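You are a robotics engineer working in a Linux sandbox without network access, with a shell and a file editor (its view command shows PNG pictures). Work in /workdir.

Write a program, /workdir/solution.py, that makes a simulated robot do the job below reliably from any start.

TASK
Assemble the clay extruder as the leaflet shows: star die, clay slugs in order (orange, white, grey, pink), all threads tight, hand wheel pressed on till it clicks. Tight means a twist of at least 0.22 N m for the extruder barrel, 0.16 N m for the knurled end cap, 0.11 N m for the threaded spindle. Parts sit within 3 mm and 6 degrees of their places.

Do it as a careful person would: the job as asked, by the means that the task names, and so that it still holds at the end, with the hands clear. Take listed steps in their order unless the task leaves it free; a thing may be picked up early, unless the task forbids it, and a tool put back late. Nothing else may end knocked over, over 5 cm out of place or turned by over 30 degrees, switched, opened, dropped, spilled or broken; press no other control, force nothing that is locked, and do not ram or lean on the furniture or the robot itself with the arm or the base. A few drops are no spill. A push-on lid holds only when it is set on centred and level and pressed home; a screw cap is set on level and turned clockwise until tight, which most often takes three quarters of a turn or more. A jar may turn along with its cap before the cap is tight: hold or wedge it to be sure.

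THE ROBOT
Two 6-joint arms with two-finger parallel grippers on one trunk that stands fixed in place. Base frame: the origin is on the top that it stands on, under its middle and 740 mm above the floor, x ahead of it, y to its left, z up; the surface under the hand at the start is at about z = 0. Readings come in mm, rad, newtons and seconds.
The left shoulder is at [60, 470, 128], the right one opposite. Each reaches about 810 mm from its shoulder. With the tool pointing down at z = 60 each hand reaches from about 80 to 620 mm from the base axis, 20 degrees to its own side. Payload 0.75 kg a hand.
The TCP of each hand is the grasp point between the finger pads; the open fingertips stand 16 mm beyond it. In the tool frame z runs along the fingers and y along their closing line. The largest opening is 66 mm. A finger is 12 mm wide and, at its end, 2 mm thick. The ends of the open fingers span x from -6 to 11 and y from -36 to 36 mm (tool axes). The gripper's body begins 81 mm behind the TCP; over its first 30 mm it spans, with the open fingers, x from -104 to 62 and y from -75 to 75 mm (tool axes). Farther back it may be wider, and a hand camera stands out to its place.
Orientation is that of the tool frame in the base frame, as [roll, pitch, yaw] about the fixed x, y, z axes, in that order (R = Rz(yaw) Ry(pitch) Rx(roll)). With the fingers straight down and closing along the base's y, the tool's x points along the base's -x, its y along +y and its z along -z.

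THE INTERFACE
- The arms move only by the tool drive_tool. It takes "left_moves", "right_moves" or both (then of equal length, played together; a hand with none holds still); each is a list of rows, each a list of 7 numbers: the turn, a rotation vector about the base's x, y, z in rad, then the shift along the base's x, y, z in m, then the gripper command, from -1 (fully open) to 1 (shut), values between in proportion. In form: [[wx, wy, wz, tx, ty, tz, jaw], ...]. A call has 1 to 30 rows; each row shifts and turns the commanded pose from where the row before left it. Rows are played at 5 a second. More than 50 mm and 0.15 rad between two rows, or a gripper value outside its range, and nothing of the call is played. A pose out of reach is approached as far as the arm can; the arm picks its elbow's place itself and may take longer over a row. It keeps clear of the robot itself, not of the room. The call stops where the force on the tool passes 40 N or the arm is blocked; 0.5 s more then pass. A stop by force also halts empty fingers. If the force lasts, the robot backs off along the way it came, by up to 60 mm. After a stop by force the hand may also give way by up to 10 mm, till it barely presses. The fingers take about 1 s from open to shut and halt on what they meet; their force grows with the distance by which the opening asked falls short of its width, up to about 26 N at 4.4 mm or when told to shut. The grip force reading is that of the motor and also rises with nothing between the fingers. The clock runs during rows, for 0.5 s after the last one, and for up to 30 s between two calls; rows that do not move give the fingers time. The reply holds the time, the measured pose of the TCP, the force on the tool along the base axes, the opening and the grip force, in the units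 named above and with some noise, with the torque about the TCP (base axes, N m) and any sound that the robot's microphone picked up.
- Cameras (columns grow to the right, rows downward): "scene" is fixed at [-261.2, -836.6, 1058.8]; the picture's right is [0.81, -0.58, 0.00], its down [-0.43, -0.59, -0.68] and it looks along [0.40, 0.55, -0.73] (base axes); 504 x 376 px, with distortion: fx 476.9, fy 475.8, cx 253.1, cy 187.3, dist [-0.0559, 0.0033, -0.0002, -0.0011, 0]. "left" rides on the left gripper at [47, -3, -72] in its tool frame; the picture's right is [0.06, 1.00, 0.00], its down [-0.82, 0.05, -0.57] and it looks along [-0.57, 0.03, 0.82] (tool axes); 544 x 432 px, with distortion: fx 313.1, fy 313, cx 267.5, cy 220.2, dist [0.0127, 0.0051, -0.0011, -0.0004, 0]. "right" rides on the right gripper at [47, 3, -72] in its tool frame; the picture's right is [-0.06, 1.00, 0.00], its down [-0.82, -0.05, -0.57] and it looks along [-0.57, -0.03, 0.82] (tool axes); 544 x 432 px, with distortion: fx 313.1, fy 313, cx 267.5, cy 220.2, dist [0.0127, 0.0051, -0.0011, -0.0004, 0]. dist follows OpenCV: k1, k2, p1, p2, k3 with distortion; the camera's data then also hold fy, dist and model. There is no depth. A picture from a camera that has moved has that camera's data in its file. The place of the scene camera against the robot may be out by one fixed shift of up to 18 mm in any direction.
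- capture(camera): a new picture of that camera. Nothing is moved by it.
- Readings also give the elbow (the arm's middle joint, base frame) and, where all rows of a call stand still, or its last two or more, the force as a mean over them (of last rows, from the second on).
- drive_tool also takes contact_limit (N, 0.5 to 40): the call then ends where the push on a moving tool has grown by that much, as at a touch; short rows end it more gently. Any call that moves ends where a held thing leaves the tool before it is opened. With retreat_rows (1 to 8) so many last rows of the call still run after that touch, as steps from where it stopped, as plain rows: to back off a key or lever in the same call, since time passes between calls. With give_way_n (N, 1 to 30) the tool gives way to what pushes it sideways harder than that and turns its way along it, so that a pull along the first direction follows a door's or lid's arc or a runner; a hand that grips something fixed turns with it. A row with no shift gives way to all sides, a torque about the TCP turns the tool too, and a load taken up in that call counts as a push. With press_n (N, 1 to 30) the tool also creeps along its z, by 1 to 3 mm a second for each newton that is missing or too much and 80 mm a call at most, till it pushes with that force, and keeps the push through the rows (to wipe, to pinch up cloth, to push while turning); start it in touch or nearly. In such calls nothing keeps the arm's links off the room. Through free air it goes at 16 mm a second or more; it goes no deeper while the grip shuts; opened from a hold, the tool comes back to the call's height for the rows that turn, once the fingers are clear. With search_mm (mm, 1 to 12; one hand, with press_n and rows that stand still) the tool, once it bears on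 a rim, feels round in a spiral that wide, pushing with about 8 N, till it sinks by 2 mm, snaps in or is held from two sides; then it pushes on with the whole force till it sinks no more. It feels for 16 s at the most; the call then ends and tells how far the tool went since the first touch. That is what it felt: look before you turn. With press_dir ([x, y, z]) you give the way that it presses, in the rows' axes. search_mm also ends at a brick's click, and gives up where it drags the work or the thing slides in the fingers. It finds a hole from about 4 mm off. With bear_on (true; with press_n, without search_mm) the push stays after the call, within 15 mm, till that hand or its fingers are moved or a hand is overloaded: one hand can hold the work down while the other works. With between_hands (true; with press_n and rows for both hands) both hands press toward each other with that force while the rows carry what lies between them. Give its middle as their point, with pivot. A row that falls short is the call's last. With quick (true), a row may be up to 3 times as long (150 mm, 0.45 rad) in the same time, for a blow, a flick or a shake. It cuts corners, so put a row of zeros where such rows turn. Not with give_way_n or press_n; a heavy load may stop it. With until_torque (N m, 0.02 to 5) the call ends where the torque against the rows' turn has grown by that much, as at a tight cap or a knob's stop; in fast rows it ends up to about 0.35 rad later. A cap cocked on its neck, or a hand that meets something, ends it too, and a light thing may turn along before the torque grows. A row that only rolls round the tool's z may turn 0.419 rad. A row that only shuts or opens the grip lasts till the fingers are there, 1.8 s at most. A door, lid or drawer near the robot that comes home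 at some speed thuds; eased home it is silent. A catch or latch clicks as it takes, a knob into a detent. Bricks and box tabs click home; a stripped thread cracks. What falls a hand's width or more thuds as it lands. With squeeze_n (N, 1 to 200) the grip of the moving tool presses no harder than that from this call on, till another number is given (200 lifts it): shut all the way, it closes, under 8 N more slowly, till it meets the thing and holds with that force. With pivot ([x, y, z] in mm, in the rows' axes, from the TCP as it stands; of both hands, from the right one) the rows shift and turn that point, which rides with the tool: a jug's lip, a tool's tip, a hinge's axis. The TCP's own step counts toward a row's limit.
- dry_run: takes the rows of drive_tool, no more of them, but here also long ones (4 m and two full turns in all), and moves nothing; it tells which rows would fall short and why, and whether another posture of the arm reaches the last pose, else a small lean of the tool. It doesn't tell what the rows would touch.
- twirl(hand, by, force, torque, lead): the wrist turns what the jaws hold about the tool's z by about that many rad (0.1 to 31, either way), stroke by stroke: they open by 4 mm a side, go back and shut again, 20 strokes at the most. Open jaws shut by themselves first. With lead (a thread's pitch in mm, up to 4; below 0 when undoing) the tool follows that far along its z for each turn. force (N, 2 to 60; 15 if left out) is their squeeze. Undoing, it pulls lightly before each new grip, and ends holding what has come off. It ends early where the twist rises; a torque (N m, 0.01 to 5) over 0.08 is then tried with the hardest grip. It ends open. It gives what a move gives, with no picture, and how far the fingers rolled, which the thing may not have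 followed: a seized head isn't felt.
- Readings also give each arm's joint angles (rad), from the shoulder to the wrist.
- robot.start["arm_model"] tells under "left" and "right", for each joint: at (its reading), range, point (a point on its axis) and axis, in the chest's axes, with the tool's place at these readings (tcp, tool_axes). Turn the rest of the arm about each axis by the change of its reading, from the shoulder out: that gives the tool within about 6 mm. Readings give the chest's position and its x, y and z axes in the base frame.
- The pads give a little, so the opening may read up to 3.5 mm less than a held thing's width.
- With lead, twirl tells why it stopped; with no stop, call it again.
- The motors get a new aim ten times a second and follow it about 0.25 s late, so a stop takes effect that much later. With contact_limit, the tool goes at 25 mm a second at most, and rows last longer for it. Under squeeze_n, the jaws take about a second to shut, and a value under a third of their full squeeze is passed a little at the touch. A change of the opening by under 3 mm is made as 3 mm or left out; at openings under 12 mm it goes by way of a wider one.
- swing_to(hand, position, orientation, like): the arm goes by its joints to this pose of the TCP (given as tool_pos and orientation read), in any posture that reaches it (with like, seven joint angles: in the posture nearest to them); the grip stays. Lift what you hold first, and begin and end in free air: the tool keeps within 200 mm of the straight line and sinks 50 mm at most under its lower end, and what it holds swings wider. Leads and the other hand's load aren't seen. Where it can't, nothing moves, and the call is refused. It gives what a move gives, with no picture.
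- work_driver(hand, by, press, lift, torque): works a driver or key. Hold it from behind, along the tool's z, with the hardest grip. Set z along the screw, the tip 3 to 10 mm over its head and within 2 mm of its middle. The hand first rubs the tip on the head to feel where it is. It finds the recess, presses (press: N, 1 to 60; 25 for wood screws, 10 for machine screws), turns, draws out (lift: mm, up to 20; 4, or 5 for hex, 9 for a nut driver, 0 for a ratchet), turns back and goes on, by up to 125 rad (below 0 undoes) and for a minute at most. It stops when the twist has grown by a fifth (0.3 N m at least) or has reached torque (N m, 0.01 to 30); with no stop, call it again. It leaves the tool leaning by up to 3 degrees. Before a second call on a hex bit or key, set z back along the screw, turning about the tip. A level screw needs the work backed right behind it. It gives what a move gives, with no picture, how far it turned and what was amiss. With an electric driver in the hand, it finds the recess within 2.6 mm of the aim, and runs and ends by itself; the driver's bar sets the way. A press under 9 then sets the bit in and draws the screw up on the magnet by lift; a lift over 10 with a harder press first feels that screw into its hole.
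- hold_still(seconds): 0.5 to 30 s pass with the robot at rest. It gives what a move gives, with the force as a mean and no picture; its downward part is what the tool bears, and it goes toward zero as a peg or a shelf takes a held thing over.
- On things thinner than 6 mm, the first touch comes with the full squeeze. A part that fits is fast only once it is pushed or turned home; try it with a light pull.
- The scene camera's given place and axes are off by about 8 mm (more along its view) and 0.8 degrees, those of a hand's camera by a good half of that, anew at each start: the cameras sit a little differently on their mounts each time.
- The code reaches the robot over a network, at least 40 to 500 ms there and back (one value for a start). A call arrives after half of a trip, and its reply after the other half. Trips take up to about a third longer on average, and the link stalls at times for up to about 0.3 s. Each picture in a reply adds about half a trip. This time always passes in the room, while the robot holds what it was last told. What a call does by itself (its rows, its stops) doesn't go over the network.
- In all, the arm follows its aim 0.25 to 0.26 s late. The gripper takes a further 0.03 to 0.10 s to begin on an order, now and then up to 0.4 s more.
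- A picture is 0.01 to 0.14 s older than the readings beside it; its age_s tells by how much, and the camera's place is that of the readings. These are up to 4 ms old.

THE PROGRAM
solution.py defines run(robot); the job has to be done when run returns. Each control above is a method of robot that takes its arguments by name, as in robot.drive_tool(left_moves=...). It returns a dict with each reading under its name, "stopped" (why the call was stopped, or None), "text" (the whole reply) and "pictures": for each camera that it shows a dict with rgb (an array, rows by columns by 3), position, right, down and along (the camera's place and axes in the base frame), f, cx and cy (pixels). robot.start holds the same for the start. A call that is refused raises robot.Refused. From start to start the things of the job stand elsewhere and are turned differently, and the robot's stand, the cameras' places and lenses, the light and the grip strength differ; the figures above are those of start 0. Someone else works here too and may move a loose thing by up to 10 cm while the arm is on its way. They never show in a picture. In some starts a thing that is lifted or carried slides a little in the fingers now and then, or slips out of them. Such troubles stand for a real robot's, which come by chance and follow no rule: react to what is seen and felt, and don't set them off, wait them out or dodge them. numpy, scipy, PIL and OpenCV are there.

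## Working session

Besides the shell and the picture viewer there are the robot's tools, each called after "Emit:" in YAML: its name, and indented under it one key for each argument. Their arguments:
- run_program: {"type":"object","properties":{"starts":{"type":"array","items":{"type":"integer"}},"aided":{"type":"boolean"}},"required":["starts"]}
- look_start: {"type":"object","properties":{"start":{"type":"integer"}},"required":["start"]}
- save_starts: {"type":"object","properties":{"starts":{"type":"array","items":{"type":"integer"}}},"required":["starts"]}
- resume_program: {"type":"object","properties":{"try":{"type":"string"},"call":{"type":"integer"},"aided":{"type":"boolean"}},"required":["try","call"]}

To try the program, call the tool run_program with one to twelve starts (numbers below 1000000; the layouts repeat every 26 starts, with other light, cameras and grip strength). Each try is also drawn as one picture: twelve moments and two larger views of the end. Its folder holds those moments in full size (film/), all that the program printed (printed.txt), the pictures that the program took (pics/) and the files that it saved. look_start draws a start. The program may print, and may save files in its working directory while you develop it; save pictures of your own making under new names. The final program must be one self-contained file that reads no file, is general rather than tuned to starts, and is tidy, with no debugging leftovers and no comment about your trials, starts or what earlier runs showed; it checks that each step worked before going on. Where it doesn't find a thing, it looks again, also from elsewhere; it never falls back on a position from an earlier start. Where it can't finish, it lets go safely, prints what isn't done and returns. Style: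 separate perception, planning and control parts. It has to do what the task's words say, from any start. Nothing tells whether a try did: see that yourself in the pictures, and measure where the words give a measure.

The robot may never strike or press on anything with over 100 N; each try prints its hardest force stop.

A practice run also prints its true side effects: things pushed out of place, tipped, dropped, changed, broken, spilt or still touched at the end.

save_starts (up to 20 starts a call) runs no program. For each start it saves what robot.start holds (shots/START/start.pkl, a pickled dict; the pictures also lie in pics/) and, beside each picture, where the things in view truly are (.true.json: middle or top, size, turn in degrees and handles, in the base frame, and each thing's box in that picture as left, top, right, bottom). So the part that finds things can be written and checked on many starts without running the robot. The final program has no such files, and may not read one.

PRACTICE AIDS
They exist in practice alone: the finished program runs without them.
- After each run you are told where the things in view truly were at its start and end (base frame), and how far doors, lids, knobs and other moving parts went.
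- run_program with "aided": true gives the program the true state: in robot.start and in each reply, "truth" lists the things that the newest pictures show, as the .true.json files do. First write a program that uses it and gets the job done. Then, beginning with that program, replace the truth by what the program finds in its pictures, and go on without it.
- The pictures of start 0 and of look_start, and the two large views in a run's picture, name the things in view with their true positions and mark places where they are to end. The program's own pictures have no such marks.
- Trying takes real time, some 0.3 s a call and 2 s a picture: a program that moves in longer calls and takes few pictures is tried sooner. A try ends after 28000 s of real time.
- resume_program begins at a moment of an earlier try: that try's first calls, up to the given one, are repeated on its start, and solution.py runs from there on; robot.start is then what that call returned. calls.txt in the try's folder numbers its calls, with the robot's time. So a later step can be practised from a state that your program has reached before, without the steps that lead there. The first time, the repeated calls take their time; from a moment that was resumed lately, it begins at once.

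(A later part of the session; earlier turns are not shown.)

```bash
cd /workdir/dev; cat src/50_find.py; cat harness.py build.py
```

```text
# ======================================================================================
# Perception: finding the things
# ======================================================================================

TINTS = {"leaflet": "pale", "stand": "green", "block": "pine", "holder": "blue", "cap": "blue", "star die": "gold",
         "square die": "dark", "piston": "dark", "wheel": "dark", "barrel": "steel", "spindle": "steel",
         "orange slug": "orange", "white slug": "pale", "grey slug": "pale", "pink slug": "pink"}
MAP_STEP = 2.5
MAP_RANGE = (30, 700), (-560, 520)


def ramp(x, low, high):
    return np.clip((x - low) / (high - low), 0, 1)


def against_wood(view):
    """Redness, blueness and lightness of each pixel, as logarithms against the wood about it."""
    r, g, b = cv2.split(np.log(view.smooth + 6))
    red, blue = r - g, b - g
    warm = (red > 0.08) & (blue < -0.15) & (view.open_area > 0)
    if warm.any():
        red, blue = red - np.median(red[warm]), blue - np.median(blue[warm])
    wood = (np.hypot(red, blue) < 0.06) * view.open_area.astype(np.float32) + 1e-4
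    total, count = (cv2.GaussianBlur(cv2.resize(a, None, fx=1 / 8, fy=1 / 8, interpolation=cv2.INTER_AREA), (0, 0), 6)
                    for a in (g * wood, wood))
    return red, blue, g - cv2.resize(total / count, g.shape[::-1])


def tint_maps(view):
    """How much each pixel has of each tint, from 0 to 1."""
    if not view.tints:
        red, blue, light = against_wood(view)
        cool, green = blue - red, ramp(-red - blue, 0.08, 0.18) * ramp(-red, 0.26, 0.36)
        plain = ramp(cool, 0.25, 0.42) * ramp(cool, 0.85, 0.7) * (1 - green) * ramp(red, -0.04, -0.13)
        view.tints = {
            "blue": ramp(cool, 0.7, 0.95) * (1 - green),
            "green": green,
            "pink": ramp(red + blue, 0.17, 0.28) * ramp(blue, 0.2, 0.3) * ramp(cool, 0.7, 0.6),
            "orange": ramp(red + 0.4 * blue, 0.05, 0.14) * ramp(blue, 0.25, 0.17),
            "gold": np.maximum(ramp(blue, -0.1, -0.25), 0.7 * ramp(light, 0.2, 0.35) * ramp(red, -0.08, -0.15) * ramp(red + blue, 0.12, 0.02)),
            "dark": plain * ramp(light, 0.03, -0.12),
            "pale": plain * ramp(light, -0.08, 0.06),
            "steel": ramp(cool, 0.1, 0.35) * ramp(cool, 0.85, 0.7) * (1 - green),
            "pine": ramp(light, 0.15, 0.35) * ramp(np.abs(blue), 0.2, 0.1),
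            "odd": np.maximum(ramp(np.hypot(red, blue), 0.12, 0.25) * ramp(light, 0.1, -0.05), ramp(np.hypot(red, blue), 0.3, 0.4)),
            "light": light}
    return view.tints


def silhouette(name, T, view):
    mask = np.zeros(view.open_area.shape, np.uint8)
    for solid in SHAPES[name]:
        corners = apply(T, solid.corners)
        if ((corners - view.eye) @ view.camera[:3, 2]).min() < 15:
            corners = np.vstack([corners, apply(T, solid.edges[:, :3])])
            corners = corners[(corners - view.eye) @ view.camera[:3, 2] > 15]
        if len(corners) > 2:
            cv2.fillConvexPoly(mask, cv2.convexHull(np.round(view.project(corners, distorted=False)).astype(np.int32)), 1)
    return mask


def tint_of(name, T, views, tint):
    """The mean of a tint within a thing's outline and in a band about it."""
    sums = np.zeros((2, 2))
    for view in views:
        mask = silhouette(name, T, view)
        for row, area in zip(sums, (cv2.erode(mask, np.ones((3, 3))), cv2.dilate(mask, np.ones((15, 15))) - mask)):
            values = tint_maps(view)[tint][(area & view.open_area) > 0]
            row += values.sum(), len(values)
    return sums[:, 0] / np.maximum(sums[:, 1], 1)


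def tint_from_above(views, masks, tint, z):
    """A map of the table with a tint's mean over all views at one height, and the views' weight."""
    grid = ground_grid(*MAP_RANGE, MAP_STEP, z)
    total, weights = np.zeros((2, *grid.shape[:2]), np.float32)
    for view, mask in zip(views, masks):
        uv = view.project(grid).astype(np.float32)
        weight = cv2.remap(mask, uv, None, cv2.INTER_NEAREST) * ramp(np.linalg.norm(grid - view.eye, axis=-1), 600, 250)
        total += weight * cv2.remap(tint_maps(view)[tint].astype(np.float32), uv, None, cv2.INTER_LINEAR)
        weights += weight
    return grid, total / (weights + 0.05), weights


def resting_ways(name):
    """The orientations in which a thing may rest, and how high its middle then is."""
    reach = max(solid.high[0] for solid in SHAPES[name])
    turns = {"stand": 180, "block": 90}.get(name, 1)
    ways = [(rot_z(yaw * DEG), height_of(name) / 2) for yaw in range(0, turns, 12)]
    if name == "spindle":
        ways = [(rot_z(yaw * DEG) @ rot_y(84 * DEG), 11) for yaw in range(0, 360, 10)]
    elif name in (*SLUGS, "barrel", "piston"):
        ways += [(rot_z(yaw * DEG) @ rot_y(90 * DEG), reach) for yaw in range(0, 180, 12 if name == "barrel" else 30)]
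    return ways


def footprint(name, R):
    """A filter that answers to a thing's outline from above, with nothing like it about."""
    outlines = [(solid.corners - [0, 0, height_of(name) / 2]) @ R[:2].T / MAP_STEP for solid in SHAPES[name]]
    half = int(max(np.abs(o).max() for o in outlines)) + 7
    mask = np.zeros((2 * half + 1,) * 2, np.uint8)
    for outline in outlines:
        cv2.fillConvexPoly(mask, cv2.convexHull(np.round(outline[:, ::-1] + half).astype(np.int32)), 1)
    band = cv2.dilate(mask, np.ones((11, 11))) - cv2.dilate(mask, np.ones((3, 3)))
    return (mask / mask.sum() - band / band.sum()).astype(np.float32)


def guesses(scene, name, grid, votes):
    """Rough poses where the map of a thing's tint shows something like it."""
    ways = resting_ways(name)
    answers = np.array([cv2.filter2D(votes, -1, footprint(name, R)) for R, _ in ways])
    best = answers.max(0)
    peaks = np.argwhere((best == cv2.dilate(best, np.ones((13, 13)))) & (best > max(0.12, 0.45 * best.max())))
    for row, col in sorted(peaks, key=lambda p: -best[tuple(p)])[:5]:
        point = grid[row, col].astype(float)
        order = np.argsort(-answers[:, row, col])
        tried = {0, *order[:2]} if len(ways) > 7 else range(len(ways))
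        for R, height in (ways[i] for i in tried):
            yield pose([*point[:2], scene.level(point) + height], R) @ pose([0, 0, -height_of(name) / 2])


def best_views(views, point, count=4):
    def merit(view):
        uv = view.project(point + ring(15, 0, 6))
        return view.shows(uv).mean() / np.linalg.norm(point - view.eye)
    return sorted((v for v in views if merit(v) > 0), key=merit, reverse=True)[:count]


def refine(scene, name, T, views, slack):
    """Fits a thing that rests within slack mm of a guess: its pose and how well it fits (0 to 1)."""
    middle = apply(T, [0, 0, height_of(name) / 2])
    views = best_views(views, middle)
    others = [(SHAPES[n], P) for n, P in scene.poses.items()
              if n not in (name, "board") and np.linalg.norm(P[:2, 3] - middle[:2]) < 130]
    reach = max(solid.high[0] for solid in SHAPES[name])
    rough = slack > 4
    if tilt_of(T) > 60 * DEG:
        about = pose(middle, rot_z(math.atan2(T[1, 2], T[0, 2])))
        tries = [(T, (slack, slack, 4 if rough else 0.5, 0, 5 if rough else 1.5, (20 if reach < 15 else 8) if rough else 4))]
    else:
        spin = (8 if rough else 3) * (name in ("stand", "block"))
        about, tries = pose(middle), [(T, (slack, slack, 0.5, 0, 0, spin))]
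        if name in PARTS and abs(scene.inside_board(middle)) < reach + 3 and name not in scene.assembled:
            about = pose(middle, turn_onto(np.array([1.0, 0, 0]), scene.off_board(middle)))
            upright = pose([0, 0, -height_of(name) / 2])
            tries = [(shifted(pose(middle * [1, 1, 0]), [0, 0, z]), (slack, slack, 0.5, 0, 0, 0)) for z in (0, BOARD[2])]
            slope = pose([*middle[:2], 4.5 + height_of(name) / 2], about[:3, :3] @ rot_y(25 * DEG)) @ upright
            tries.append((slope if rough or tilt_of(T) < 8 * DEG else T, (slack, slack, 1.5, 1.5, 9, 0)))
    T, support = max((fit_shape(SHAPES[name], guess, views, spread, others, about) for guess, spread in tries), key=lambda f: f[1])
    inside, outside = tint_of(name, T, views, TINTS[name])
    return T, support * float(ramp(inside - 0.7 * outside, 0.0, 0.45))


def find_board(specks, views):
    """The board's pose, roughly from the heights of the table's specks, then from its edges."""
    high = specks[:, 2] > BOARD[2] / 2
    centres = ground_grid((250, 450), (-150, 150), 4.0, 0.0).reshape(-1, 3).astype(float)
    wrong = (np.all(np.abs(specks[:, :2] - centres[:, None, :2]) < BOARD[:2] / 2, axis=2) != high).sum(1)
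    return fit_shape(SHAPES["board"], pose(centres[wrong <= wrong.min() + 2].mean(0)), views, (10, 16, 0, 0, 0, 2))[0]


def find_leaflet(views):
    """The leaflet's pose, from the wide pale face behind the board; None if it isn't seen."""
    grid, votes, _ = tint_from_above(views, [view.open_area for view in views], "pale", 3.0)
    width, depth = int(420 / MAP_STEP), int(25 / MAP_STEP)
    step = np.full((2 * depth + 1, width + 2 * depth + 1), -1.0, np.float32)
    step[depth:, depth:-depth] = 1
    answer = cv2.filter2D(votes, -1, step / (width * depth))
    row, col = np.unravel_index(answer.argmax(), answer.shape)
    if answer[row, col] < 0.2:
        return None
    return fit_shape(SHAPES["leaflet"], pose([*grid[row, col, :2], 0]), views, (6, 10, 0, 0, 0, 3))[0]


def find_things(scene, views, names):
    """Looks for these things in the views and enters those that it finds in the scene."""
    if "stand" in names and scene.assembled:
        bare = Scene()
        bare.poses["board"] = scene.poses["board"]
        find_things(bare, views, ["stand"])
        scene.move("stand", bare.poses.get("stand", scene.poses["stand"]))
        names = [name for name in names if name != "stand"]
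    for name in names:
        scene.poses.pop(name, None)
    masks = [view.open_area * np.prod([1 - silhouette(n, T, view) for n, T in scene.poses.items() if n != "board"], 0, np.uint8)
             for view in views]
    maps, fits_found = {}, []
    for name in names:
        key = TINTS[name], {"block": 50, "holder": 36, "star die": 14, "square die": 16, "spindle": 17}.get(name, 23)
        if key not in maps:
            maps[key] = tint_from_above(views, masks, *key)[:2]
        fits_found += [(name, *refine(scene, name, T, views, 6)) for T in guesses(scene, name, *maps[key])]
    for name, T, quality in sorted(fits_found, key=lambda f: -f[2] * (1 + 0.1 * (tilt_of(f[1]) < 60 * DEG))):
        middle = apply(T, [0, 0, height_of(name) / 2])
        ruled_out = any(n == name and np.linalg.norm(middle - place) < 10 for n, place in scene.ruled_out)
        if quality > 0.25 and name not in scene.poses and not ruled_out and scene.gaps(np.r_[middle, 0][None])[0] > 4:
            scene.poses[name] = T
            scene.quality[name] = quality  #DEV
    pale = ["white slug", "grey slug"]
    if set(pale) <= set(names):
        places = [scene.poses.pop(name) for name in pale if name in scene.poses]
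        lights = [tint_of("white slug", T, best_views(views, T[:3, 3]), "light")[0] for T in places]
        if len(places) == 1 and lights[0] < 0.28:
            pale.reverse()
        scene.poses.update(zip(pale, (places[i] for i in np.argsort(lights)[::-1])))
        scene.lights=lights  #DEV


def find_clutter(scene, views):
    """Points on whatever else stands on the table."""
    masks = [view.open_area * np.prod([1 - silhouette(n, T, view) for n, T in scene.poses.items() if n != "board"], 0, np.uint8)
             for view in views]
    grid, votes, weights = tint_from_above(views, masks, "odd", 30.0)
    solid = cv2.morphologyEx(((votes > 0.75) & (weights > 0.5)).astype(np.uint8), cv2.MORPH_OPEN, np.ones((7, 7)))
    points = grid[::4, ::4][solid[::4, ::4] > 0].astype(float)
    points = np.array([p for p in points if scene.gaps(np.r_[p, 0][None])[0] > 15]).reshape(-1, 3)
    return np.vstack([points + [0, 0, rise] for rise in (-15, 10, 35)])


def turn_to_corners(T, views):
    """The holder's pose with its x axis on a corner of the hexagon, whose tips shine beside the tube."""
    shine = np.zeros(60)
    for view in views:
        points = apply(T, ring(22.6, 16, 360))
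        uv = view.project(points)
        facing = (unit(view.eye - points) * unit(points - apply(T, [0, 0, 16]))).sum(1) > 0.05
        white = sample(view.smooth, uv).min(1)
        peaks = (white - np.maximum(np.roll(white, 12), np.roll(white, -12))) * facing * view.shows(uv)
        shine += np.maximum(peaks, 0).reshape(6, 60).sum(0)
    shine = sum(np.roll(shine, k) * (5 - abs(k)) for k in range(-4, 5))
    L('  shine', shine.max(), np.median(shine), shine.argmax())  #DEV
    return T @ pose(R=rot_z(shine.argmax() * DEG))


def fit_mounted(scene, name, view, spread, others=()):
    """Fits the stand, the block or a part of the extruder about its known pose."""
    others = [*others, *((SHAPES[n], scene.poses[n]) for n in ("stand", *scene.assembled) if n != name)]
    return fit_shape(SHAPES[name], scene.poses[name], [view], spread, others)


def fit_held(name, held, view):
    """A held part's pose in the tool frame and how well it fits; it may have slid since it was last seen."""
    pads = view.tool @ pose([PAD_X, 0, 8])
    near, far = (fit_shape(SHAPES[name], view.tool @ held, [view], spread, about=pads)
                 for spread in ((2, 0.5, 1, 2, 2, 2), (4, 0.5, 5, 2, 10, 2)))
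    L('    fits %.2f %.2f' % (near[1], far[1]), P(inverse(view.tool) @ far[0]))  #DEV
    T, support = far if far[1] > near[1] + 0.08 else near
    return inverse(view.tool) @ T, support
import pickle, os, sys, time, traceback
np.set_printoptions(precision=2,suppress=True,linewidth=250)
_LOG=open('log.txt','a')
RESUME=None; STOP=None
def L(*a): print(*a,file=_LOG,flush=True)
SHORT={'cast extruder stand':'stand','six-sided die holder':'holder','orange clay slug':'orange slug','white clay slug':'white slug','grey clay slug':'grey slug','pink clay slug':'pink slug','extruder piston':'piston','extruder barrel':'barrel','knurled end cap':'cap','threaded spindle':'spindle','hand wheel':'wheel','extruder ware board':'board','spindle block':'block','clay extruder leaflet':'leaflet'}
class Spy:
    def __init__(s,robot,n=0):
        s.r=robot; s.n=n; s.start=robot.start; s.Refused=robot.Refused; s.truth={}; s.note(robot.start); s.raw=open('raw.txt','a')
    def note(s,rep):
        t=rep.get('truth') or []
        for th in (t if isinstance(t,list) else t['things']):
            n=SHORT.get(th['name'],th['name']); old=s.truth.get(n); th['call']=s.n; s.truth[n]=th
            job=s.__dict__.get('job')
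            if old and job and n in job.scene.poses and n not in job.scene.assembled and np.linalg.norm(np.array(old['centre'])-th['centre'])>4 and np.linalg.norm(job.scene.middle(n)-th['centre'])>14:
                L('  TRUTH MOVED',n,old['centre'],old['tilt'],'->',th['centre'],th['tilt'],'calls',old['call'],s.n)
    def __getattr__(s,k):
        if k.startswith('__'): raise AttributeError(k)
        f=getattr(s.r,k)
        def g(**kw):
            rep=f(**kw); s.n+=1; s.note(rep); s.last=rep
            opts={a:b for a,b in kw.items() if not a.endswith('_moves')}
            print('#',s.n,k,opts,[(a,len(b)) for a,b in kw.items() if a.endswith('_moves')],file=s.raw); print(rep.get('text'),file=s.raw,flush=True)
            if rep.get('stopped') and 'torque grew' not in rep['stopped']: L('  #%d'%s.n,k,opts,'STOPPED',rep['stopped'])
            if rep.get('heard'): L('  #%d'%s.n,'HEARD',rep['heard'])
            return rep
        return g
def save(job,label):
    d=dict(job.__dict__); d['robot']=None; d['fitter']=job.fitter.side; d['scene']=job.scene.__dict__
    d['arms']={s:a.__dict__|{'kin':a.kin.__dict__,'robot':None,'reply':{k:v for k,v in a.reply.items() if k!='pictures'}} for s,a in job.arms.items()}
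    pickle.dump((job.robot.n,d,job.robot.truth),open(label+'.ck','wb'))
    L('CHECKPOINT',label,'call',job.robot.n,'t',job.fitter.reply.get('time_s'),'cpu %.0f'%time.process_time(),time.strftime('%X'))
def restore(robot,path):
    n,d,truth=pickle.load(open('/workdir/runs/'+path+'.ck','rb')); robot.n=n; robot.truth=truth
    def mk(c,dd): o=c.__new__(c); o.__dict__.update(dd); return o
    job=mk(Assembly,d); job.robot=robot; job.scene=mk(Scene,d['scene'])
    job.arms={s:mk(Arm,a) for s,a in d['arms'].items()}; job.fitter=job.arms[d['fitter']]
    for a in job.arms.values(): a.kin=mk(Kinematics,a.kin); a.robot=robot
    return job
def dev_job(job):
    job.done=0
    if RESUME: job=restore(job.robot,RESUME)
    job.robot.job=job
    return job
class Enough(BaseException): pass
def dev_done(job,words):
    job.done+=1; save(job,'s%02d'%job.done); L('DONE',words)
    if STOP and job.done>=STOP: job.attempt=lambda *a: False
def dev_end(job):
    L('END',{n:(t['centre'],t['tilt']) for n,t in job.robot.truth.items() if n in PARTS},'t',job.fitter.reply.get('time_s'))
def P(T): return '%s tilt %.1f yaw %.1f'%(np.round(T[:3,3],1),np.degrees(min(tilt_of(T),np.pi-tilt_of(T))),np.degrees(yaw_of(T)))
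_N=[0]
def pic_of(view): return dict(rgb=view.rgb,f=view.focal[0],fy=view.focal[1],cx=view.middle[0]+.5,cy=view.middle[1]+.5,dist=view.dist)
def show(view,items,label):
    _N[0]+=1; pic=pic_of(view); pic['rgb']=cv2.imencode('.png',view.rgb)[1]
    pickle.dump((label,pic,view.kin.__dict__,view.read_joints,view.opening,[(next((n for n in SHAPES if SHAPES[n] is s),None),T) for s,T in items],dict(_TRUTH[0])),open('v%03d_%s.pkl'%(_N[0],label.replace(' ','_')),'wb'))
_TRUTH=[{}]
def keep_views(job,views,label):
    _N[0]+=1; out=[]
    for v in views:
        pic=pic_of(v); pic['rgb']=cv2.imencode('.png',v.rgb)[1]; out.append((job.arm_of(v.kin).side,pic,v.read_joints,v.opening))
    start={k:v for k,v in job.robot.start.items() if k!='pictures'}
    pickle.dump((start,out,{s:a.kin.__dict__ for s,a in job.arms.items()},job.scene.__dict__,job.robot.truth),open('w%03d_%s.pkl'%(_N[0],label),'wb'))
def report(job,names):
    sc=job.scene; truth=job.robot.truth
    d={n:sc.middle(n)-truth[n]['centre'] for n in sc.poses if n in truth and n in TINTS and n!='leaflet'}
    sh=np.median(list(d.values()),0)*[1,1,0] if d else 0
    L('FOUND shift',sh,'; '.join('%s %s'%(n,'MISSING' if n not in sc.poses else 'q%.2f %s'%(sc.quality.get(n,0),'' if n in d and np.linalg.norm(d[n]-sh)<3.5 else '!!%s at %s'%(np.round(d[n]-sh) if n in d else '',np.round(sc.middle(n))))) for n in names))
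def tr(job,n):
    _TRUTH[0]=job.robot.truth; t=job.robot.truth.get(n)
    return '' if not t else 'T%s y%d t%d %s%s'%([int(c) for c in t['centre']],t['yaw'],t['tilt'],[int(c) for c in t['foot_top_z']],'' if t['call']>=job.robot.n-1 else ' old')
def rd(arm): return 'tool %s F %s M %s op %.1f'%(P(arm.tool),arm.reply.get(arm.side+'_mean force',arm.reply[arm.side+'_force']),arm.reply[arm.side+'_moment'],arm.opening)
import sys,glob
# build.py              final build (no #DEV lines)
# build.py dev [RESUME=..] [STOP=n] [file.py ...]   with harness
txt=''.join(open(f).read() for f in sorted(glob.glob('/workdir/dev/src/*.py')))
open('/workdir/dev/lib.py','w').write('def L(*a): pass\ndef P(T): return ""\n'+txt)
if not sys.argv[1:]: txt=''.join(l for l in txt.splitlines(True) if not l.rstrip().endswith('#DEV'))
else:
    txt+='\n\n'+open('/workdir/dev/harness.py').read()
    for a in sys.argv[2:]:
        if a.endswith('.py'): txt+='\n\n'+open(a).read()
        else: k,v=a.split('='); txt+='\n%s=%s\n'%(k,v if v.isdigit() else repr(v))
open('/workdir/solution.py','w').write(txt)
```

```bash
cd /workdir/dev; cat src/60_plan.py src/70_arm.py
```

```text
# ======================================================================================
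# Planning: room to move
# ======================================================================================

HOVER = 55.0  # the hand looks at a thing from so far back along its approach
MOST_LEAN = 58 * DEG
POST = [cylinder(53, 0, 72), cylinder(36, 72, 132), Solid(np.vstack([ring(25, 120), ring(25, 580) - [170, 0, 0]]))]
ARM_FOOT = [cylinder(105, 0, 25), cylinder(70, 25, 170)]


def hand_spheres(opening):
    """Spheres (x, y, z, radius) that cover the fingers, gripper and camera, in the tool frame."""
    spheres = []
    for back in (0, 7, 15, 25, 37, 50, 65, 80):
        for x, y in itertools.product((-1.5 - 0.37 * back, PAD_X, 9 + 0.19 * back), (0.1 * back, 2 + 0.46 * back)):
            spheres += [(x, side * (opening / 2 + y), FINGERTIP - back, 0) for side in (1, -1)]
    spheres += itertools.product(np.linspace(-97, 55, 9), np.linspace(-68, 68, 8), (-88, -108), [11])
    spheres += [(50, -12, -80, 24), (50, 12, -80, 24), (0, 0, -140, 55), (0, 0, -190, 45)]
    return np.array(spheres, float)


def load_spheres(name, held):
    """Points about a held part, in the tool frame."""
    part = PARTS[name]
    points = np.vstack([ring(part.width / 2, z, 8) for z in np.linspace(0, part.height, 2 + int(part.height / 25))])
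    return np.c_[apply(held, points), np.zeros(len(points))]


class Scene:
    """Where the things are believed to be, and what else stands on the table."""

    def __init__(self):
        self.poses = {}
        self.clutter = np.zeros((0, 3))  # points on things that are no part of the job
        self.assembled = {}  # the parts that are on the stand, and how far above their seats
        self.reserved = np.zeros((0, 3))  # x, y and radius of discs where nothing is to be set down
        self.ruled_out = []  # names and places where the fingers found nothing
        self.quality = {}  #DEV

    def middle(self, name):
        return apply(self.poses[name], [0, 0, height_of(name) / 2])

    def top(self, name):
        return apply(self.poses[name], [0, 0, height_of(name)])

    def seat(self, name):
        return shifted(self.poses["stand"], PARTS[name].seat * UP)

    def mount(self, name, above=0.0):
        """Notes that a part is on the stand, so far above its seat."""
        self.assembled[name] = above
        self.poses[name] = shifted(self.seat(name), above * UP)

    def move(self, name, T):
        """Notes a thing's new pose; the whole extruder goes with any of its parts."""
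        if name in self.assembled:
            name, T = "stand", shifted(self.poses["stand"], (T - self.poses[name])[:3, 3] * [1, 1, 0])
        self.poses[name] = T
        for part, above in self.assembled.items():
            self.mount(part, above)

    def loose(self):
        return [name for name in TINTS if name != "leaflet" and name not in self.assembled]

    def inside_board(self, point):
        """How far a point lies inside the board's outline."""
        return float((BOARD[:2] / 2 - np.abs(apply(inverse(self.poses["board"]), point)[..., :2])).min())

    def off_board(self, point):
        """The level direction that leads over the board's nearest edge."""
        local = apply(inverse(self.poses["board"]), point)[:2]
        axis = (BOARD[:2] / 2 - np.abs(local)).argmin()
        return self.poses["board"][:3, axis] * np.sign(local[axis])

    def level(self, point):
        return BOARD[2] if self.inside_board(point) > 0 else 0.0

    def bodies(self, ignore=()):
        things = [(SHAPES[name], T) for name, T in self.poses.items() if name not in (*ignore, "board")]
        return things + [(POST, pose())] + [(ARM_FOOT, pose([60, y, 0])) for y in (-470, 470)]

    def gaps(self, spheres, ignore=()):
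        """The least distance of some spheres from the things, and from the table or board."""
        centres, radii = spheres[:, :3], spheres[:, 3]
        to_things = 50.0
        for shape, T in self.bodies(ignore):
            local = (centres - T[:3, 3]) @ T[:3, :3]
            for solid in shape:
                near = np.maximum(solid.low - local, local - solid.high).max(1) - radii < to_things
                if near.any():
                    to_things = min(to_things, (solid.distance(local[near]) - radii[near]).min())
        low = centres[:, 2] - radii < 100
        if len(self.clutter) and low.any():
            to_things = min(to_things, (cdist(centres[low], self.clutter).min(1) - radii[low]).min())
        heights = centres[:, 2]
        if "board" in self.poses:
            heights = np.minimum(heights, SHAPES["board"][0].distance(apply(inverse(self.poses["board"]), centres)))
        return to_things, (heights - radii).min()

    def room(self, kin, q, spheres, ignore=()):
        """Gaps of an arm in some posture, with spheres that ride on its tool."""
        elbow, wrist, tool = kin.chain(q)
        forearm = np.c_[np.linspace(wrist, elbow, 8), np.full(8, 38.0)]
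        return self.gaps(np.vstack([np.c_[apply(tool, spheres[:, :3]), spheres[:, 3]], forearm]), ignore)


def backed_off(T, distance):
    return shifted(T, -distance * T[:3, 2])


def raised(q, angle):
    """A posture with the arm swung up about the shoulder and the hand kept as it points."""
    return q + angle * np.array([0, -1, 0, 0, np.cos(q[3]), 0])


def plan_route(scene, kin, start, goal, spheres):
    """Postures that lead from start to goal through free air, with more room the farther from both."""
    def margin(q):
        return min(scene.room(kin, q, spheres))

    def free(path, wanted):
        for a, b in zip([start, *path], path):
            for q in np.linspace(a, b, 2 + int(np.abs(b - a) @ [500, 500, 400, 150, 200, 60] / 22))[1:]:
                here = kin.tool(q)[:3, 3]
                needed = min(wanted, *(gap - 1 + wanted * np.linalg.norm(here - end) / 120 for end, gap in ends))
                if kin.ease(q) < -0.12 or margin(q) < needed:
                    return False
        return True

    def hub(q, radius, height):
        return kin.joints(kin.around_shoulder(q[0], radius, height))

    ends = [(kin.tool(q)[:3, 3], margin(q)) for q in (start, goal)]
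    if ends[1][1] < 0:
        raise Trouble("there is no room for the hand where it has to go")
    lifts = sorted(itertools.product((0, 0.1, 0.22, 0.36), repeat=2), key=sum)
    paths = [[raised(start, a), raised(goal, b), goal] for a, b in lifts]
    for (radius, height), (a, b) in itertools.product(((260, 280), (200, 330), (300, 370)), lifts[::3]):
        paths.append([raised(start, a), hub(start, radius, height), hub(goal, radius, height), raised(goal, b), goal])
    for wanted, path in itertools.product((22, 8), paths):
        if free(path, wanted):
            return path
    raise Trouble("no free way was found for the hand")


def outlooks(scene, kin, point, distance=290.0):
    """Up to three tool poses from which a hand's camera sees a point and what lies about it."""
    sight = kin.mount[:3, 3] + distance * unit(np.array([-0.4, 0, 1]))
    spheres = hand_spheres(FULL_OPENING)
    for turn in (0, 50, -50):
        for lean in (-15, 0, 15, 30):
            R = pointing_down(kin.bearing(point)[0] + turn * DEG, lean * DEG)
            T = pose(point - R @ sight, R)
            if kin.reaches(T) and min(scene.room(kin, kin.joints(T), spheres)) > 15:
                yield T
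                break


# ======================================================================================
# Planning: grasps and places
# ======================================================================================

SPINS = np.arange(0, 360, 15) * DEG


@dataclass
class Grasp:
    kin: Kinematics
    tool: np.ndarray  # in the base frame
    held: np.ndarray  # the part in the tool frame
    opening: float


def opening_for(name, spare=16):
    return min(PARTS[name].width + spare, FULL_OPENING)


def hold_from_above(name, x=PAD_X / 2):
    return pose([x, 0, FINGERTIP + PARTS[name].tips], rot_y(np.pi))


def held_squarely(name, held):
    miss = np.abs(held - hold_from_above(name))[:3, 3]
    return angle_between(held[:3, 2], -UP) < 5 * DEG and miss[0] < 4.5 and miss[2] < 3


def holds(name):
    """Ways to hold a part: its pose in the tool frame and how poor the hold is."""
    yield hold_from_above(name), 0.0
    for slant in np.array([12, 22, 32, 45, 55, 65, 78, 90, 125, 135, 145]) * DEG:
        for way, (rank, height), depth in itertools.product((1, -1), enumerate(PARTS[name].side_holds), (5, 10, 13)):
            held = pose([PAD_X, 0, depth], rot_y(np.pi + way * slant)) @ pose([0, 0, -height])
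            yield held, 0.3 * rank + 0.1 * (depth - 5)


def lean_of(tool):
    return angle_between(tool[:3, 2], -UP)


def strain(kin, q):
    """How awkward a posture is."""
    return 0.25 * abs(q[5]) + 0.4 * abs(q[3]) + 3 * max(0.0, 0.25 - kin.ease(q))


def least_gap(scene, kin, tool, spheres, ignore, back):
    """The least gap while the hand comes in along a line, or None where that cannot be done."""
    least = 50.0
    for share in (0, 0.35, 1):
        q = kin.joints(shifted(tool, share * back))
        if kin.ease(q) <= 0:
            return None
        to_things, to_table = scene.room(kin, q, spheres, ignore)
        if to_things < 3 or to_table < 1.5:
            return None
        least = min(least, to_things)
    return least


def find_grasps(scene, kins, name, ways):
    """Yields the grasps with which these arms can take a part in some of its holds, the best first."""
    part, queue = PARTS[name], []
    ends = [scene.poses[name]]
    if part.either_way_up and tilt_of(ends[0]) > 50 * DEG:
        ends.append(ends[0] @ pose([0, 0, part.height], rot_y(np.pi)))
    hands = {opening: hand_spheres(opening) for opening in (opening_for(name, 24), opening_for(name, 12))}
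    spun_ends = [T @ pose(R=rot_z(spin * DEG)) for T in ends for spin in range(0, 360, 12)]
    for held, poor in ways:
        for tool in np.array(spun_ends) @ inverse(held):
            for kin in kins if lean_of(tool) < MOST_LEAN else ():
                q = kin.joints(tool)
                for opening in hands if kin.ease(q) > 0 else ():
                    cost = poor + lean_of(tool) + 3 * abs(tool[2, 1]) + strain(kin, q) + 0.05 * (max(hands) - opening)
                    heapq.heappush(queue, (cost, len(queue), False, Grasp(kin, tool, held, opening)))
    while queue:
        cost, number, checked, grasp = heapq.heappop(queue)
        if checked:
            yield grasp
            continue
        gap = least_gap(scene, grasp.kin, grasp.tool, hands[grasp.opening], [name], -HOVER * grasp.tool[:3, 2])
        if gap is not None:
            heapq.heappush(queue, (cost + 0.15 * max(0.0, 12 - gap), number, True, grasp))


def stands_in_block(scene, name):
    return "block" in scene.poses and np.linalg.norm(scene.poses[name][:3, 3] - scene.poses["block"][:3, 3]) < 15


def ready_grasp(scene, kin, name):
    """A grasp with which an arm can take a part straight to the extruder; None if there is none."""
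    if tilt_of(scene.poses[name]) > 6 * DEG:
        return None
    return next(find_grasps(scene, [kin], name, [(hold_from_above(name), 0.0)]), None)


def plan_release(scene, kin, name, held, places, ignore=(), rise=30.0):
    """Of some places for a held part, the one that the hand gets to best; None if there is none."""
    spheres = hand_spheres(opening_for(name))
    options = [(place, place @ inverse(held), kin.joints(place @ inverse(held))) for place in places]
    for place, tool, _ in sorted((o for o in options if kin.ease(o[2]) > 0), key=lambda o: strain(kin, o[2])):
        if all(least_gap(scene, kin, tool, spheres, [name, *ignore], back) for back in (rise * UP, -35 * tool[:3, 2])):
            return place
    return None


def at_rest(name, held, attitude):
    """A held part "standing", "lying" or "as held" on the ground at the origin, with the hand as upright as can be."""
    R = pointing_down(0) @ held[:3, :3]
    lying = unit(R[:, 2] * [1, 1, 0]) + 0.11 * UP * (name == "spindle")
    axis = {"standing": UP, "lying": lying, "as held": R[:, 2]}[attitude]
    T = pose(R=turn_onto(R[:, 2], axis) @ R) @ pose([0, 0, -height_of(name) / 2])
    lowest = min(apply(T, solid.corners)[:, 2].min() for solid in SHAPES[name])
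    return shifted(T, -min(lowest, T[2, 3]) * UP)


def free_spots(scene, name, radius, kins):
    """Level places on the board or table with room for a part, the handiest for these arms first."""
    spots = []
    for x, y in itertools.product(np.arange(110, 480, 20.0), np.arange(-440, 450, 20.0)):
        point = np.array([x, y, scene.level([x, y, 0])])
        far = [kin.bearing(point)[1] for kin in kins]
        if max(far) < 600 and abs(scene.inside_board(point)) > radius + 14:
            gap = min([scene.gaps(np.array([[x, y, point[2] + 8, radius]]), [name])[0],
                       *(np.linalg.norm(scene.reserved[:, :2] - point[:2], axis=1) - scene.reserved[:, 2] - radius)])
            if gap > 16:
                cost = sum(max(0.0, r - 470) + max(0.0, 300 - r) + 0.05 * r for r in far)
                spots.append((cost + 2 * max(0.0, 45 - gap) + max(0.0, 190 - x), len(spots), point))
    return [point for *_, point in sorted(spots)]


def plan_place(scene, kin, name, held, fitter, attitude):
    """Where an arm can set a held part down so that the fitting arm can go on with it; None if nowhere."""
    part, rest = PARTS[name], at_rest(name, held, attitude)
    tool, spheres = rest @ inverse(held), hand_spheres(opening_for(name))
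    drop = max(0.0, 1.6 - (apply(tool, spheres[:, :3])[:, 2] - spheres[:, 3]).min())
    if lean_of(tool) > MOST_LEAN or (drop > 2.5 and attitude != "as held"):
        return None
    if attitude == "standing" and name == "spindle":
        foot = apply(scene.poses["block"], BLOCK_FLOOR * UP)
        return plan_release(scene, kin, name, held, [pose(foot, rot_z(s)) @ rest for s in SPINS], rise=70.0)
    radius = part.width / 2 if attitude == "standing" else max(part.width, part.height) / 2
    for point in free_spots(scene, name, radius, (kin, fitter))[:25]:
        places = [pose(point + drop * UP, rot_z(spin)) @ rest for spin in SPINS]
        if attitude == "lying":  # a part that lies with its foot away from the shoulder is the easiest to stand up
            places = [T for T in places if angle_between(T[:3, 2], (fitter.shoulder - point) * [1, 1, 0]) < 50 * DEG]
        place = plan_release(scene, kin, name, held, places)
        stood = [pose(point, rot_z(spin)) for spin in SPINS]
        if place is not None and (attitude != "standing" or
                                  plan_release(scene, fitter, name, hold_from_above(name), stood, rise=HOVER) is not None):
            return place
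    return None


def plan_relay(scene, kins, fitter, name):
    """A grasp by which a part can be stood up for the fitting arm, or else be laid down for it."""
    for attitude in ("standing", "lying"):
        ways = [way for way in holds(name) if lean_of(at_rest(name, way[0], attitude) @ inverse(way[0])) < MOST_LEAN]
        tried = set()
        for grasp in find_grasps(scene, kins, name, ways):
            key = grasp.kin.mirror, grasp.held.tobytes()
            if key not in tried:
                tried.add(key)
                if plan_place(scene, grasp.kin, name, grasp.held, fitter, attitude) is not None:
                    return grasp
    raise Trouble(f"no hand can take the {name} where it lies")


def plan_side_look(scene, kin, tool, spheres):
    """A tool pose above and beside this one, from where the camera sees past what is held."""
    for rise, aside in ((25, 45), (25, -45), (45, 45), (45, -45)):
        T = shifted(tool, rise * UP + tool[:3, :3] @ [-5, aside, 0])
        if kin.ease(kin.joints(T)) > -0.05 and min(scene.room(kin, kin.joints(T), spheres)) > 10:
            return T
    raise Trouble("there is no room to look at where the part goes")


def plan_peek(kin, point, yaw):
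    """A tool pose whose camera looks straight down into an opening."""
    R = pointing_down(yaw, -20 * DEG)
    return pose(point + 95 * UP - R @ kin.mount[:3, 3], R)


# ======================================================================================
# Planning: the stand's place
# ======================================================================================

BUILD_REACH = 450.0  # up to here from its shoulder, an arm gets upright over the whole extruder
BLOCK_ROOM = 135.0  # the hand needs so much between extruder and block
POCKET_PLAY = 12.0  # shut fingers go so far in the stand's pocket before they push


def can_build(scene, kin, point, margin=0.0):
    return (280 + margin < kin.bearing(point)[1] < BUILD_REACH - margin and point[0] > 200
            and np.linalg.norm(point[:2] - scene.poses["block"][:2, 3]) > BLOCK_ROOM + margin)


def plan_slide(scene, kin):
    """Where to slide the stand so that an arm can build on it, and the parts that are in the way."""
    stand = scene.poses["stand"]
    plate = apply(stand, SHAPES["stand"][0].corners[::2])
    outlines = {name: apply(T, np.vstack([solid.edges[::3, :3] for solid in SHAPES[name]]))
                for name, T in scene.poses.items() if name not in ("stand", "board", *scene.assembled)}
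    outlines["clutter"] = np.vstack([scene.clutter, ring(55, 0)])
    options = []
    for x, y in itertools.product(np.arange(200, 480, 10.0), np.arange(-440, 450, 10.0)):
        goal = np.array([x, y, stand[2, 3]])
        there = plate + goal - stand[:3, 3]
        if can_build(scene, kin, goal, 15) and scene.inside_board(there) > -5:
            sides = ConvexHull(np.vstack([plate, there])[:, :2]).equations
            gaps = {name: (points[:, :2] @ sides[:, :2].T + sides[:, 2]).max(1).min() for name, points in outlines.items()}
            in_way = [name for name in PARTS if gaps.get(name, np.inf) < 15]
            fixed = min(gap for name, gap in gaps.items() if name not in PARTS)
            cost = (len(in_way) + np.linalg.norm(goal - stand[:3, 3]) / 200 + max(0.0, kin.bearing(goal)[1] - 400) / 50
                    + max(0.0, 30 - fixed) / 10 + max(0.0, 10 - scene.inside_board(there)) / 10)
            if fixed > 10:
                options.append((cost, len(options), goal, sorted(in_way, key=gaps.get, reverse=True)))
    if not options:
        raise Trouble("there is no place within reach that the stand can be slid to")
    return min(options)[2:]


def plan_push(scene, kins, goal):
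    """An arm and tool poses that push the stand towards a goal, with shut fingers in its pocket."""
    start = scene.top("stand")
    way = (goal - start) * [1, 1, 0]
    spheres, best = hand_spheres(0), (0.0, None, None)
    for kin, turn in itertools.product(kins, (0, 30, -30, 60, -60, 180)):
        axes = pointing_down(math.atan2(way[1], way[0]) + turn * DEG)
        first, share = pose(start + 3 * UP, axes), 0.0
        if least_gap(scene, kin, first, spheres, ["stand"], HOVER * UP):
            while share < 1 and least_gap(scene, kin, shifted(first, (share + 0.125) * way + 25 * unit(way)), spheres, ["stand"], HOVER * UP):
                share += 0.125
        if share > best[0]:
            best = share, kin, first
    share, kin, first = best
    if kin is None:
        raise Trouble("no hand gets to the stand")
    return kin, first, share * way


# ======================================================================================
# Control: one arm
# ======================================================================================

# How far a joint's aim must lead it, at least, before friction lets it go.
DEAD_BAND = np.array([0.21, 0.40, 0.26, 0.075, 0.075, 0.2]) * DEG
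# How far the joints hang below their aims under the arm's weight.
SAG = np.array([0, 0.75, 0.4, 0, 0, 0]) * DEG


class Arm:
    """Moves one arm in calibrated coordinates and makes up for its joints' friction."""

    def __init__(self, robot, side):
        self.robot, self.side = robot, side
        self.kin = Kinematics(side, robot.start)
        self.jaw = -1.0
        self.load, self.held = None, None  # the name of what it holds, and its pose in the tool frame
        self.lead = np.zeros(6)  # where each joint's aim lies within its dead band
        self.take(robot.start)

    def take(self, reply):
        self.reply = reply
        R = Rotation.from_euler("xyz", reply[self.side + "_orientation"]).as_matrix()
        read = np.delete(reply[self.side + "_joint angles"], 2)
        from_pose = self.kin.joints(pose(reply[self.side + "_tool_pos"], R))
        agree = from_pose is not None and np.abs(from_pose - read).max() < 0.02
        self.read_joints = from_pose if agree else read

    @property
    def joints(self):
        return self.read_joints + self.kin.offsets

    @property
    def tool(self):
        return self.kin.tool(self.joints)

    @property
    def carried(self):
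        """The pose of the held part."""
        return self.tool @ self.held

    @property
    def opening(self):
        return self.reply[self.side + "_gripper_width"]

    @property
    def twist(self):
        """The torque that holds against a clockwise turn."""
        return self.reply[self.side + "_moment"][2]

    def send(self, rows, **options):
        """Plays rows; tells whether a stop that was asked for ended them."""
        rows = [[*map(float, row), float(self.jaw)] for row in rows]
        self.take(self.robot.drive_tool(**{self.side + "_moves": rows}, **options))
        if self.load and self.opening < PARTS[self.load].width / 2:
            name, self.load = self.load, None
            raise Trouble(f"the {name} slipped out of the {self.side} hand")
        if self.reply["stopped"] and not {"until_torque", "contact_limit"} & set(options):
            raise Trouble(self.reply["stopped"])
        return bool(self.reply["stopped"])

    def still(self, count=1, **options):
        return self.send(np.zeros((count, 6)), **options)

    def set_jaw(self, opening):
        self.jaw = 1 - 2 * min(opening, FULL_OPENING) / FULL_OPENING

    def grip(self, opening, **options):
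        self.set_jaw(opening)
        self.still(2, **options)

    def play(self, moves, rest=0, **options):
        """Plays a row for each joint move (all counted from here), then rest rows that stand still."""
        moves = np.vstack([np.zeros(6), moves])
        poses = [self.kin.tool(q) for q in self.read_joints + self.lead - SAG + moves]
        rows = []
        for a, b, step in zip(poses, poses[1:], np.diff(moves, axis=0)):
            turn, shift = vec_rot(b[:3, :3] @ a[:3, :3].T), (b[:3, 3] - a[:3, 3]) / 1000
            parts = 1 + int(max(np.linalg.norm(turn) / (0.149 if step[:5].any() else 0.41), np.linalg.norm(shift) / 0.049))
            rows += [np.r_[turn, shift] / parts] * parts
            self.lead = np.clip(self.lead + step, -DEAD_BAND, DEAD_BAND)
        rows += [np.zeros(6)] * rest
        return any(self.send(rows[i:i + 30], **options) for i in range(0, len(rows), 30))

    def follow(self, path, pace=45.0, rest=0, **options):
        """Runs along a list of postures, starting and ending gently; pace is mm a row."""
        corners = np.array([self.joints, *path])
        dense = [corners[0]]
        for a, b in zip(corners, corners[1:]):
            dense.extend(np.linspace(a, b, 2 + int(np.abs(b - a).max() / 0.03))[1:])
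        poses = np.array([self.kin.tool(q) for q in dense])
        shifts = np.linalg.norm(np.diff(poses[:, :3, 3], axis=0), axis=1)
        turns = np.linalg.norm(vec_rot(poses[1:, :3, :3] @ poses[:-1, :3, :3].transpose(0, 2, 1)), axis=1)
        effort = np.r_[0, np.cumsum(np.maximum(shifts / pace, turns / 0.135) + 1e-9)]
        steps = np.arange(int(effort[-1]) + 3)
        speeds = np.minimum(1, 0.45 * (1 + np.minimum(steps, steps[::-1])))
        marks = np.cumsum(speeds) / speeds.sum() * effort[-1]
        moves = np.array([np.interp(marks, effort, q) for q in np.transpose(dense)]).T - corners[0]
        lead, leads = self.lead, []
        for step in np.diff(moves, axis=0, prepend=0):
            lead = np.clip(lead + step * 6, -DEAD_BAND, DEAD_BAND)
            leads.append(lead - self.lead)
        return self.play(moves + leads, rest, **options)

    def posture(self, T):
        q = self.kin.joints(T)
        if q is None or np.any(q < self.kin.limits[:, 0]) or np.any(q > self.kin.limits[:, 1]):
            raise Trouble(f"the {self.side} arm cannot reach {np.round(T[:3, 3])}")
        return q

    def glide(self, T, pace=20.0, **options):
        """Moves in a straight line."""
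        return self.follow([self.posture(step) for step in between(self.tool, T, 15.0)], pace, **options)

    def settle(self, T, within=0.5, way=None, tries=4):
        """Brings the TCP, or the foot of what is held, to its place in T, from behind or from a given way.

        Joints that slide slowly stop where they should, so each try is a short stroke of them all.
        """
        goal, point = self.posture(T), self.held[:3, 3] if self.load else np.zeros(3)
        stroke = self.posture(backed_off(T, 8) if way is None else shifted(T, 8 * way)) - goal
        way = np.where(stroke < 0, -1, 1)
        stroke = way * np.maximum(np.abs(stroke), 3 * DEAD_BAND + 0.5 * DEG)
        for attempt in range(tries):
            end = goal - self.joints - way * DEAD_BAND - self.lead
            self.play([(end + stroke) / 2, *np.linspace(end + stroke, end, 10)], rest=1)
            miss = apply(T, point) - apply(self.tool, point)
            L('    settle', self.side, attempt, miss, np.degrees(goal - self.joints), -way)  #DEV
            if np.hypot(*miss[:2]) < within and abs(miss[2]) < 0.6 + within:
                break
            if attempt and np.linalg.norm(miss) > 4:
                raise Trouble(f"something holds the {self.side} hand {np.linalg.norm(miss):.0f} mm off its place")

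    def roll(self, to, step=0.4, rest=1, **options):
        """Rolls the wrist alone to an angle. The other joints slip to their aims meanwhile."""
        by = to - self.joints[5]
        stopped = self.play(np.linspace(0, [0, 0, 0, 0, 0, by], 2 + int(abs(by) / step))[1:], rest, **options)
        if abs(by) > 2:
            self.lead[:5] = 0
        return stopped

    def turn(self, by, step, rest=1, **options):
        """Turns what is held clockwise about the upright through its foot."""
        angles = np.linspace(0, -by, 2 + int(abs(by) / step))[1:]
        return self.play([self.posture(spun(self.tool, a, self.carried[:3, 3])) - self.joints for a in angles], rest, **options)

    def press(self, force, most=45.0):
        """Lets what is held sink under a light push until it rests, or has gone so far."""
        start = height = self.tool[2, 3]
        for _ in range(8):
            self.still(8, press_n=force, press_dir=[0, 0, -1])
            height, before = self.tool[2, 3], height
            if before - height < 1 or start - height > most:
                break

    def look(self):
        picture = self.robot.capture(camera=self.side)["pictures"][self.side]
        return View(picture, self.kin, self.read_joints, self.opening)
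```

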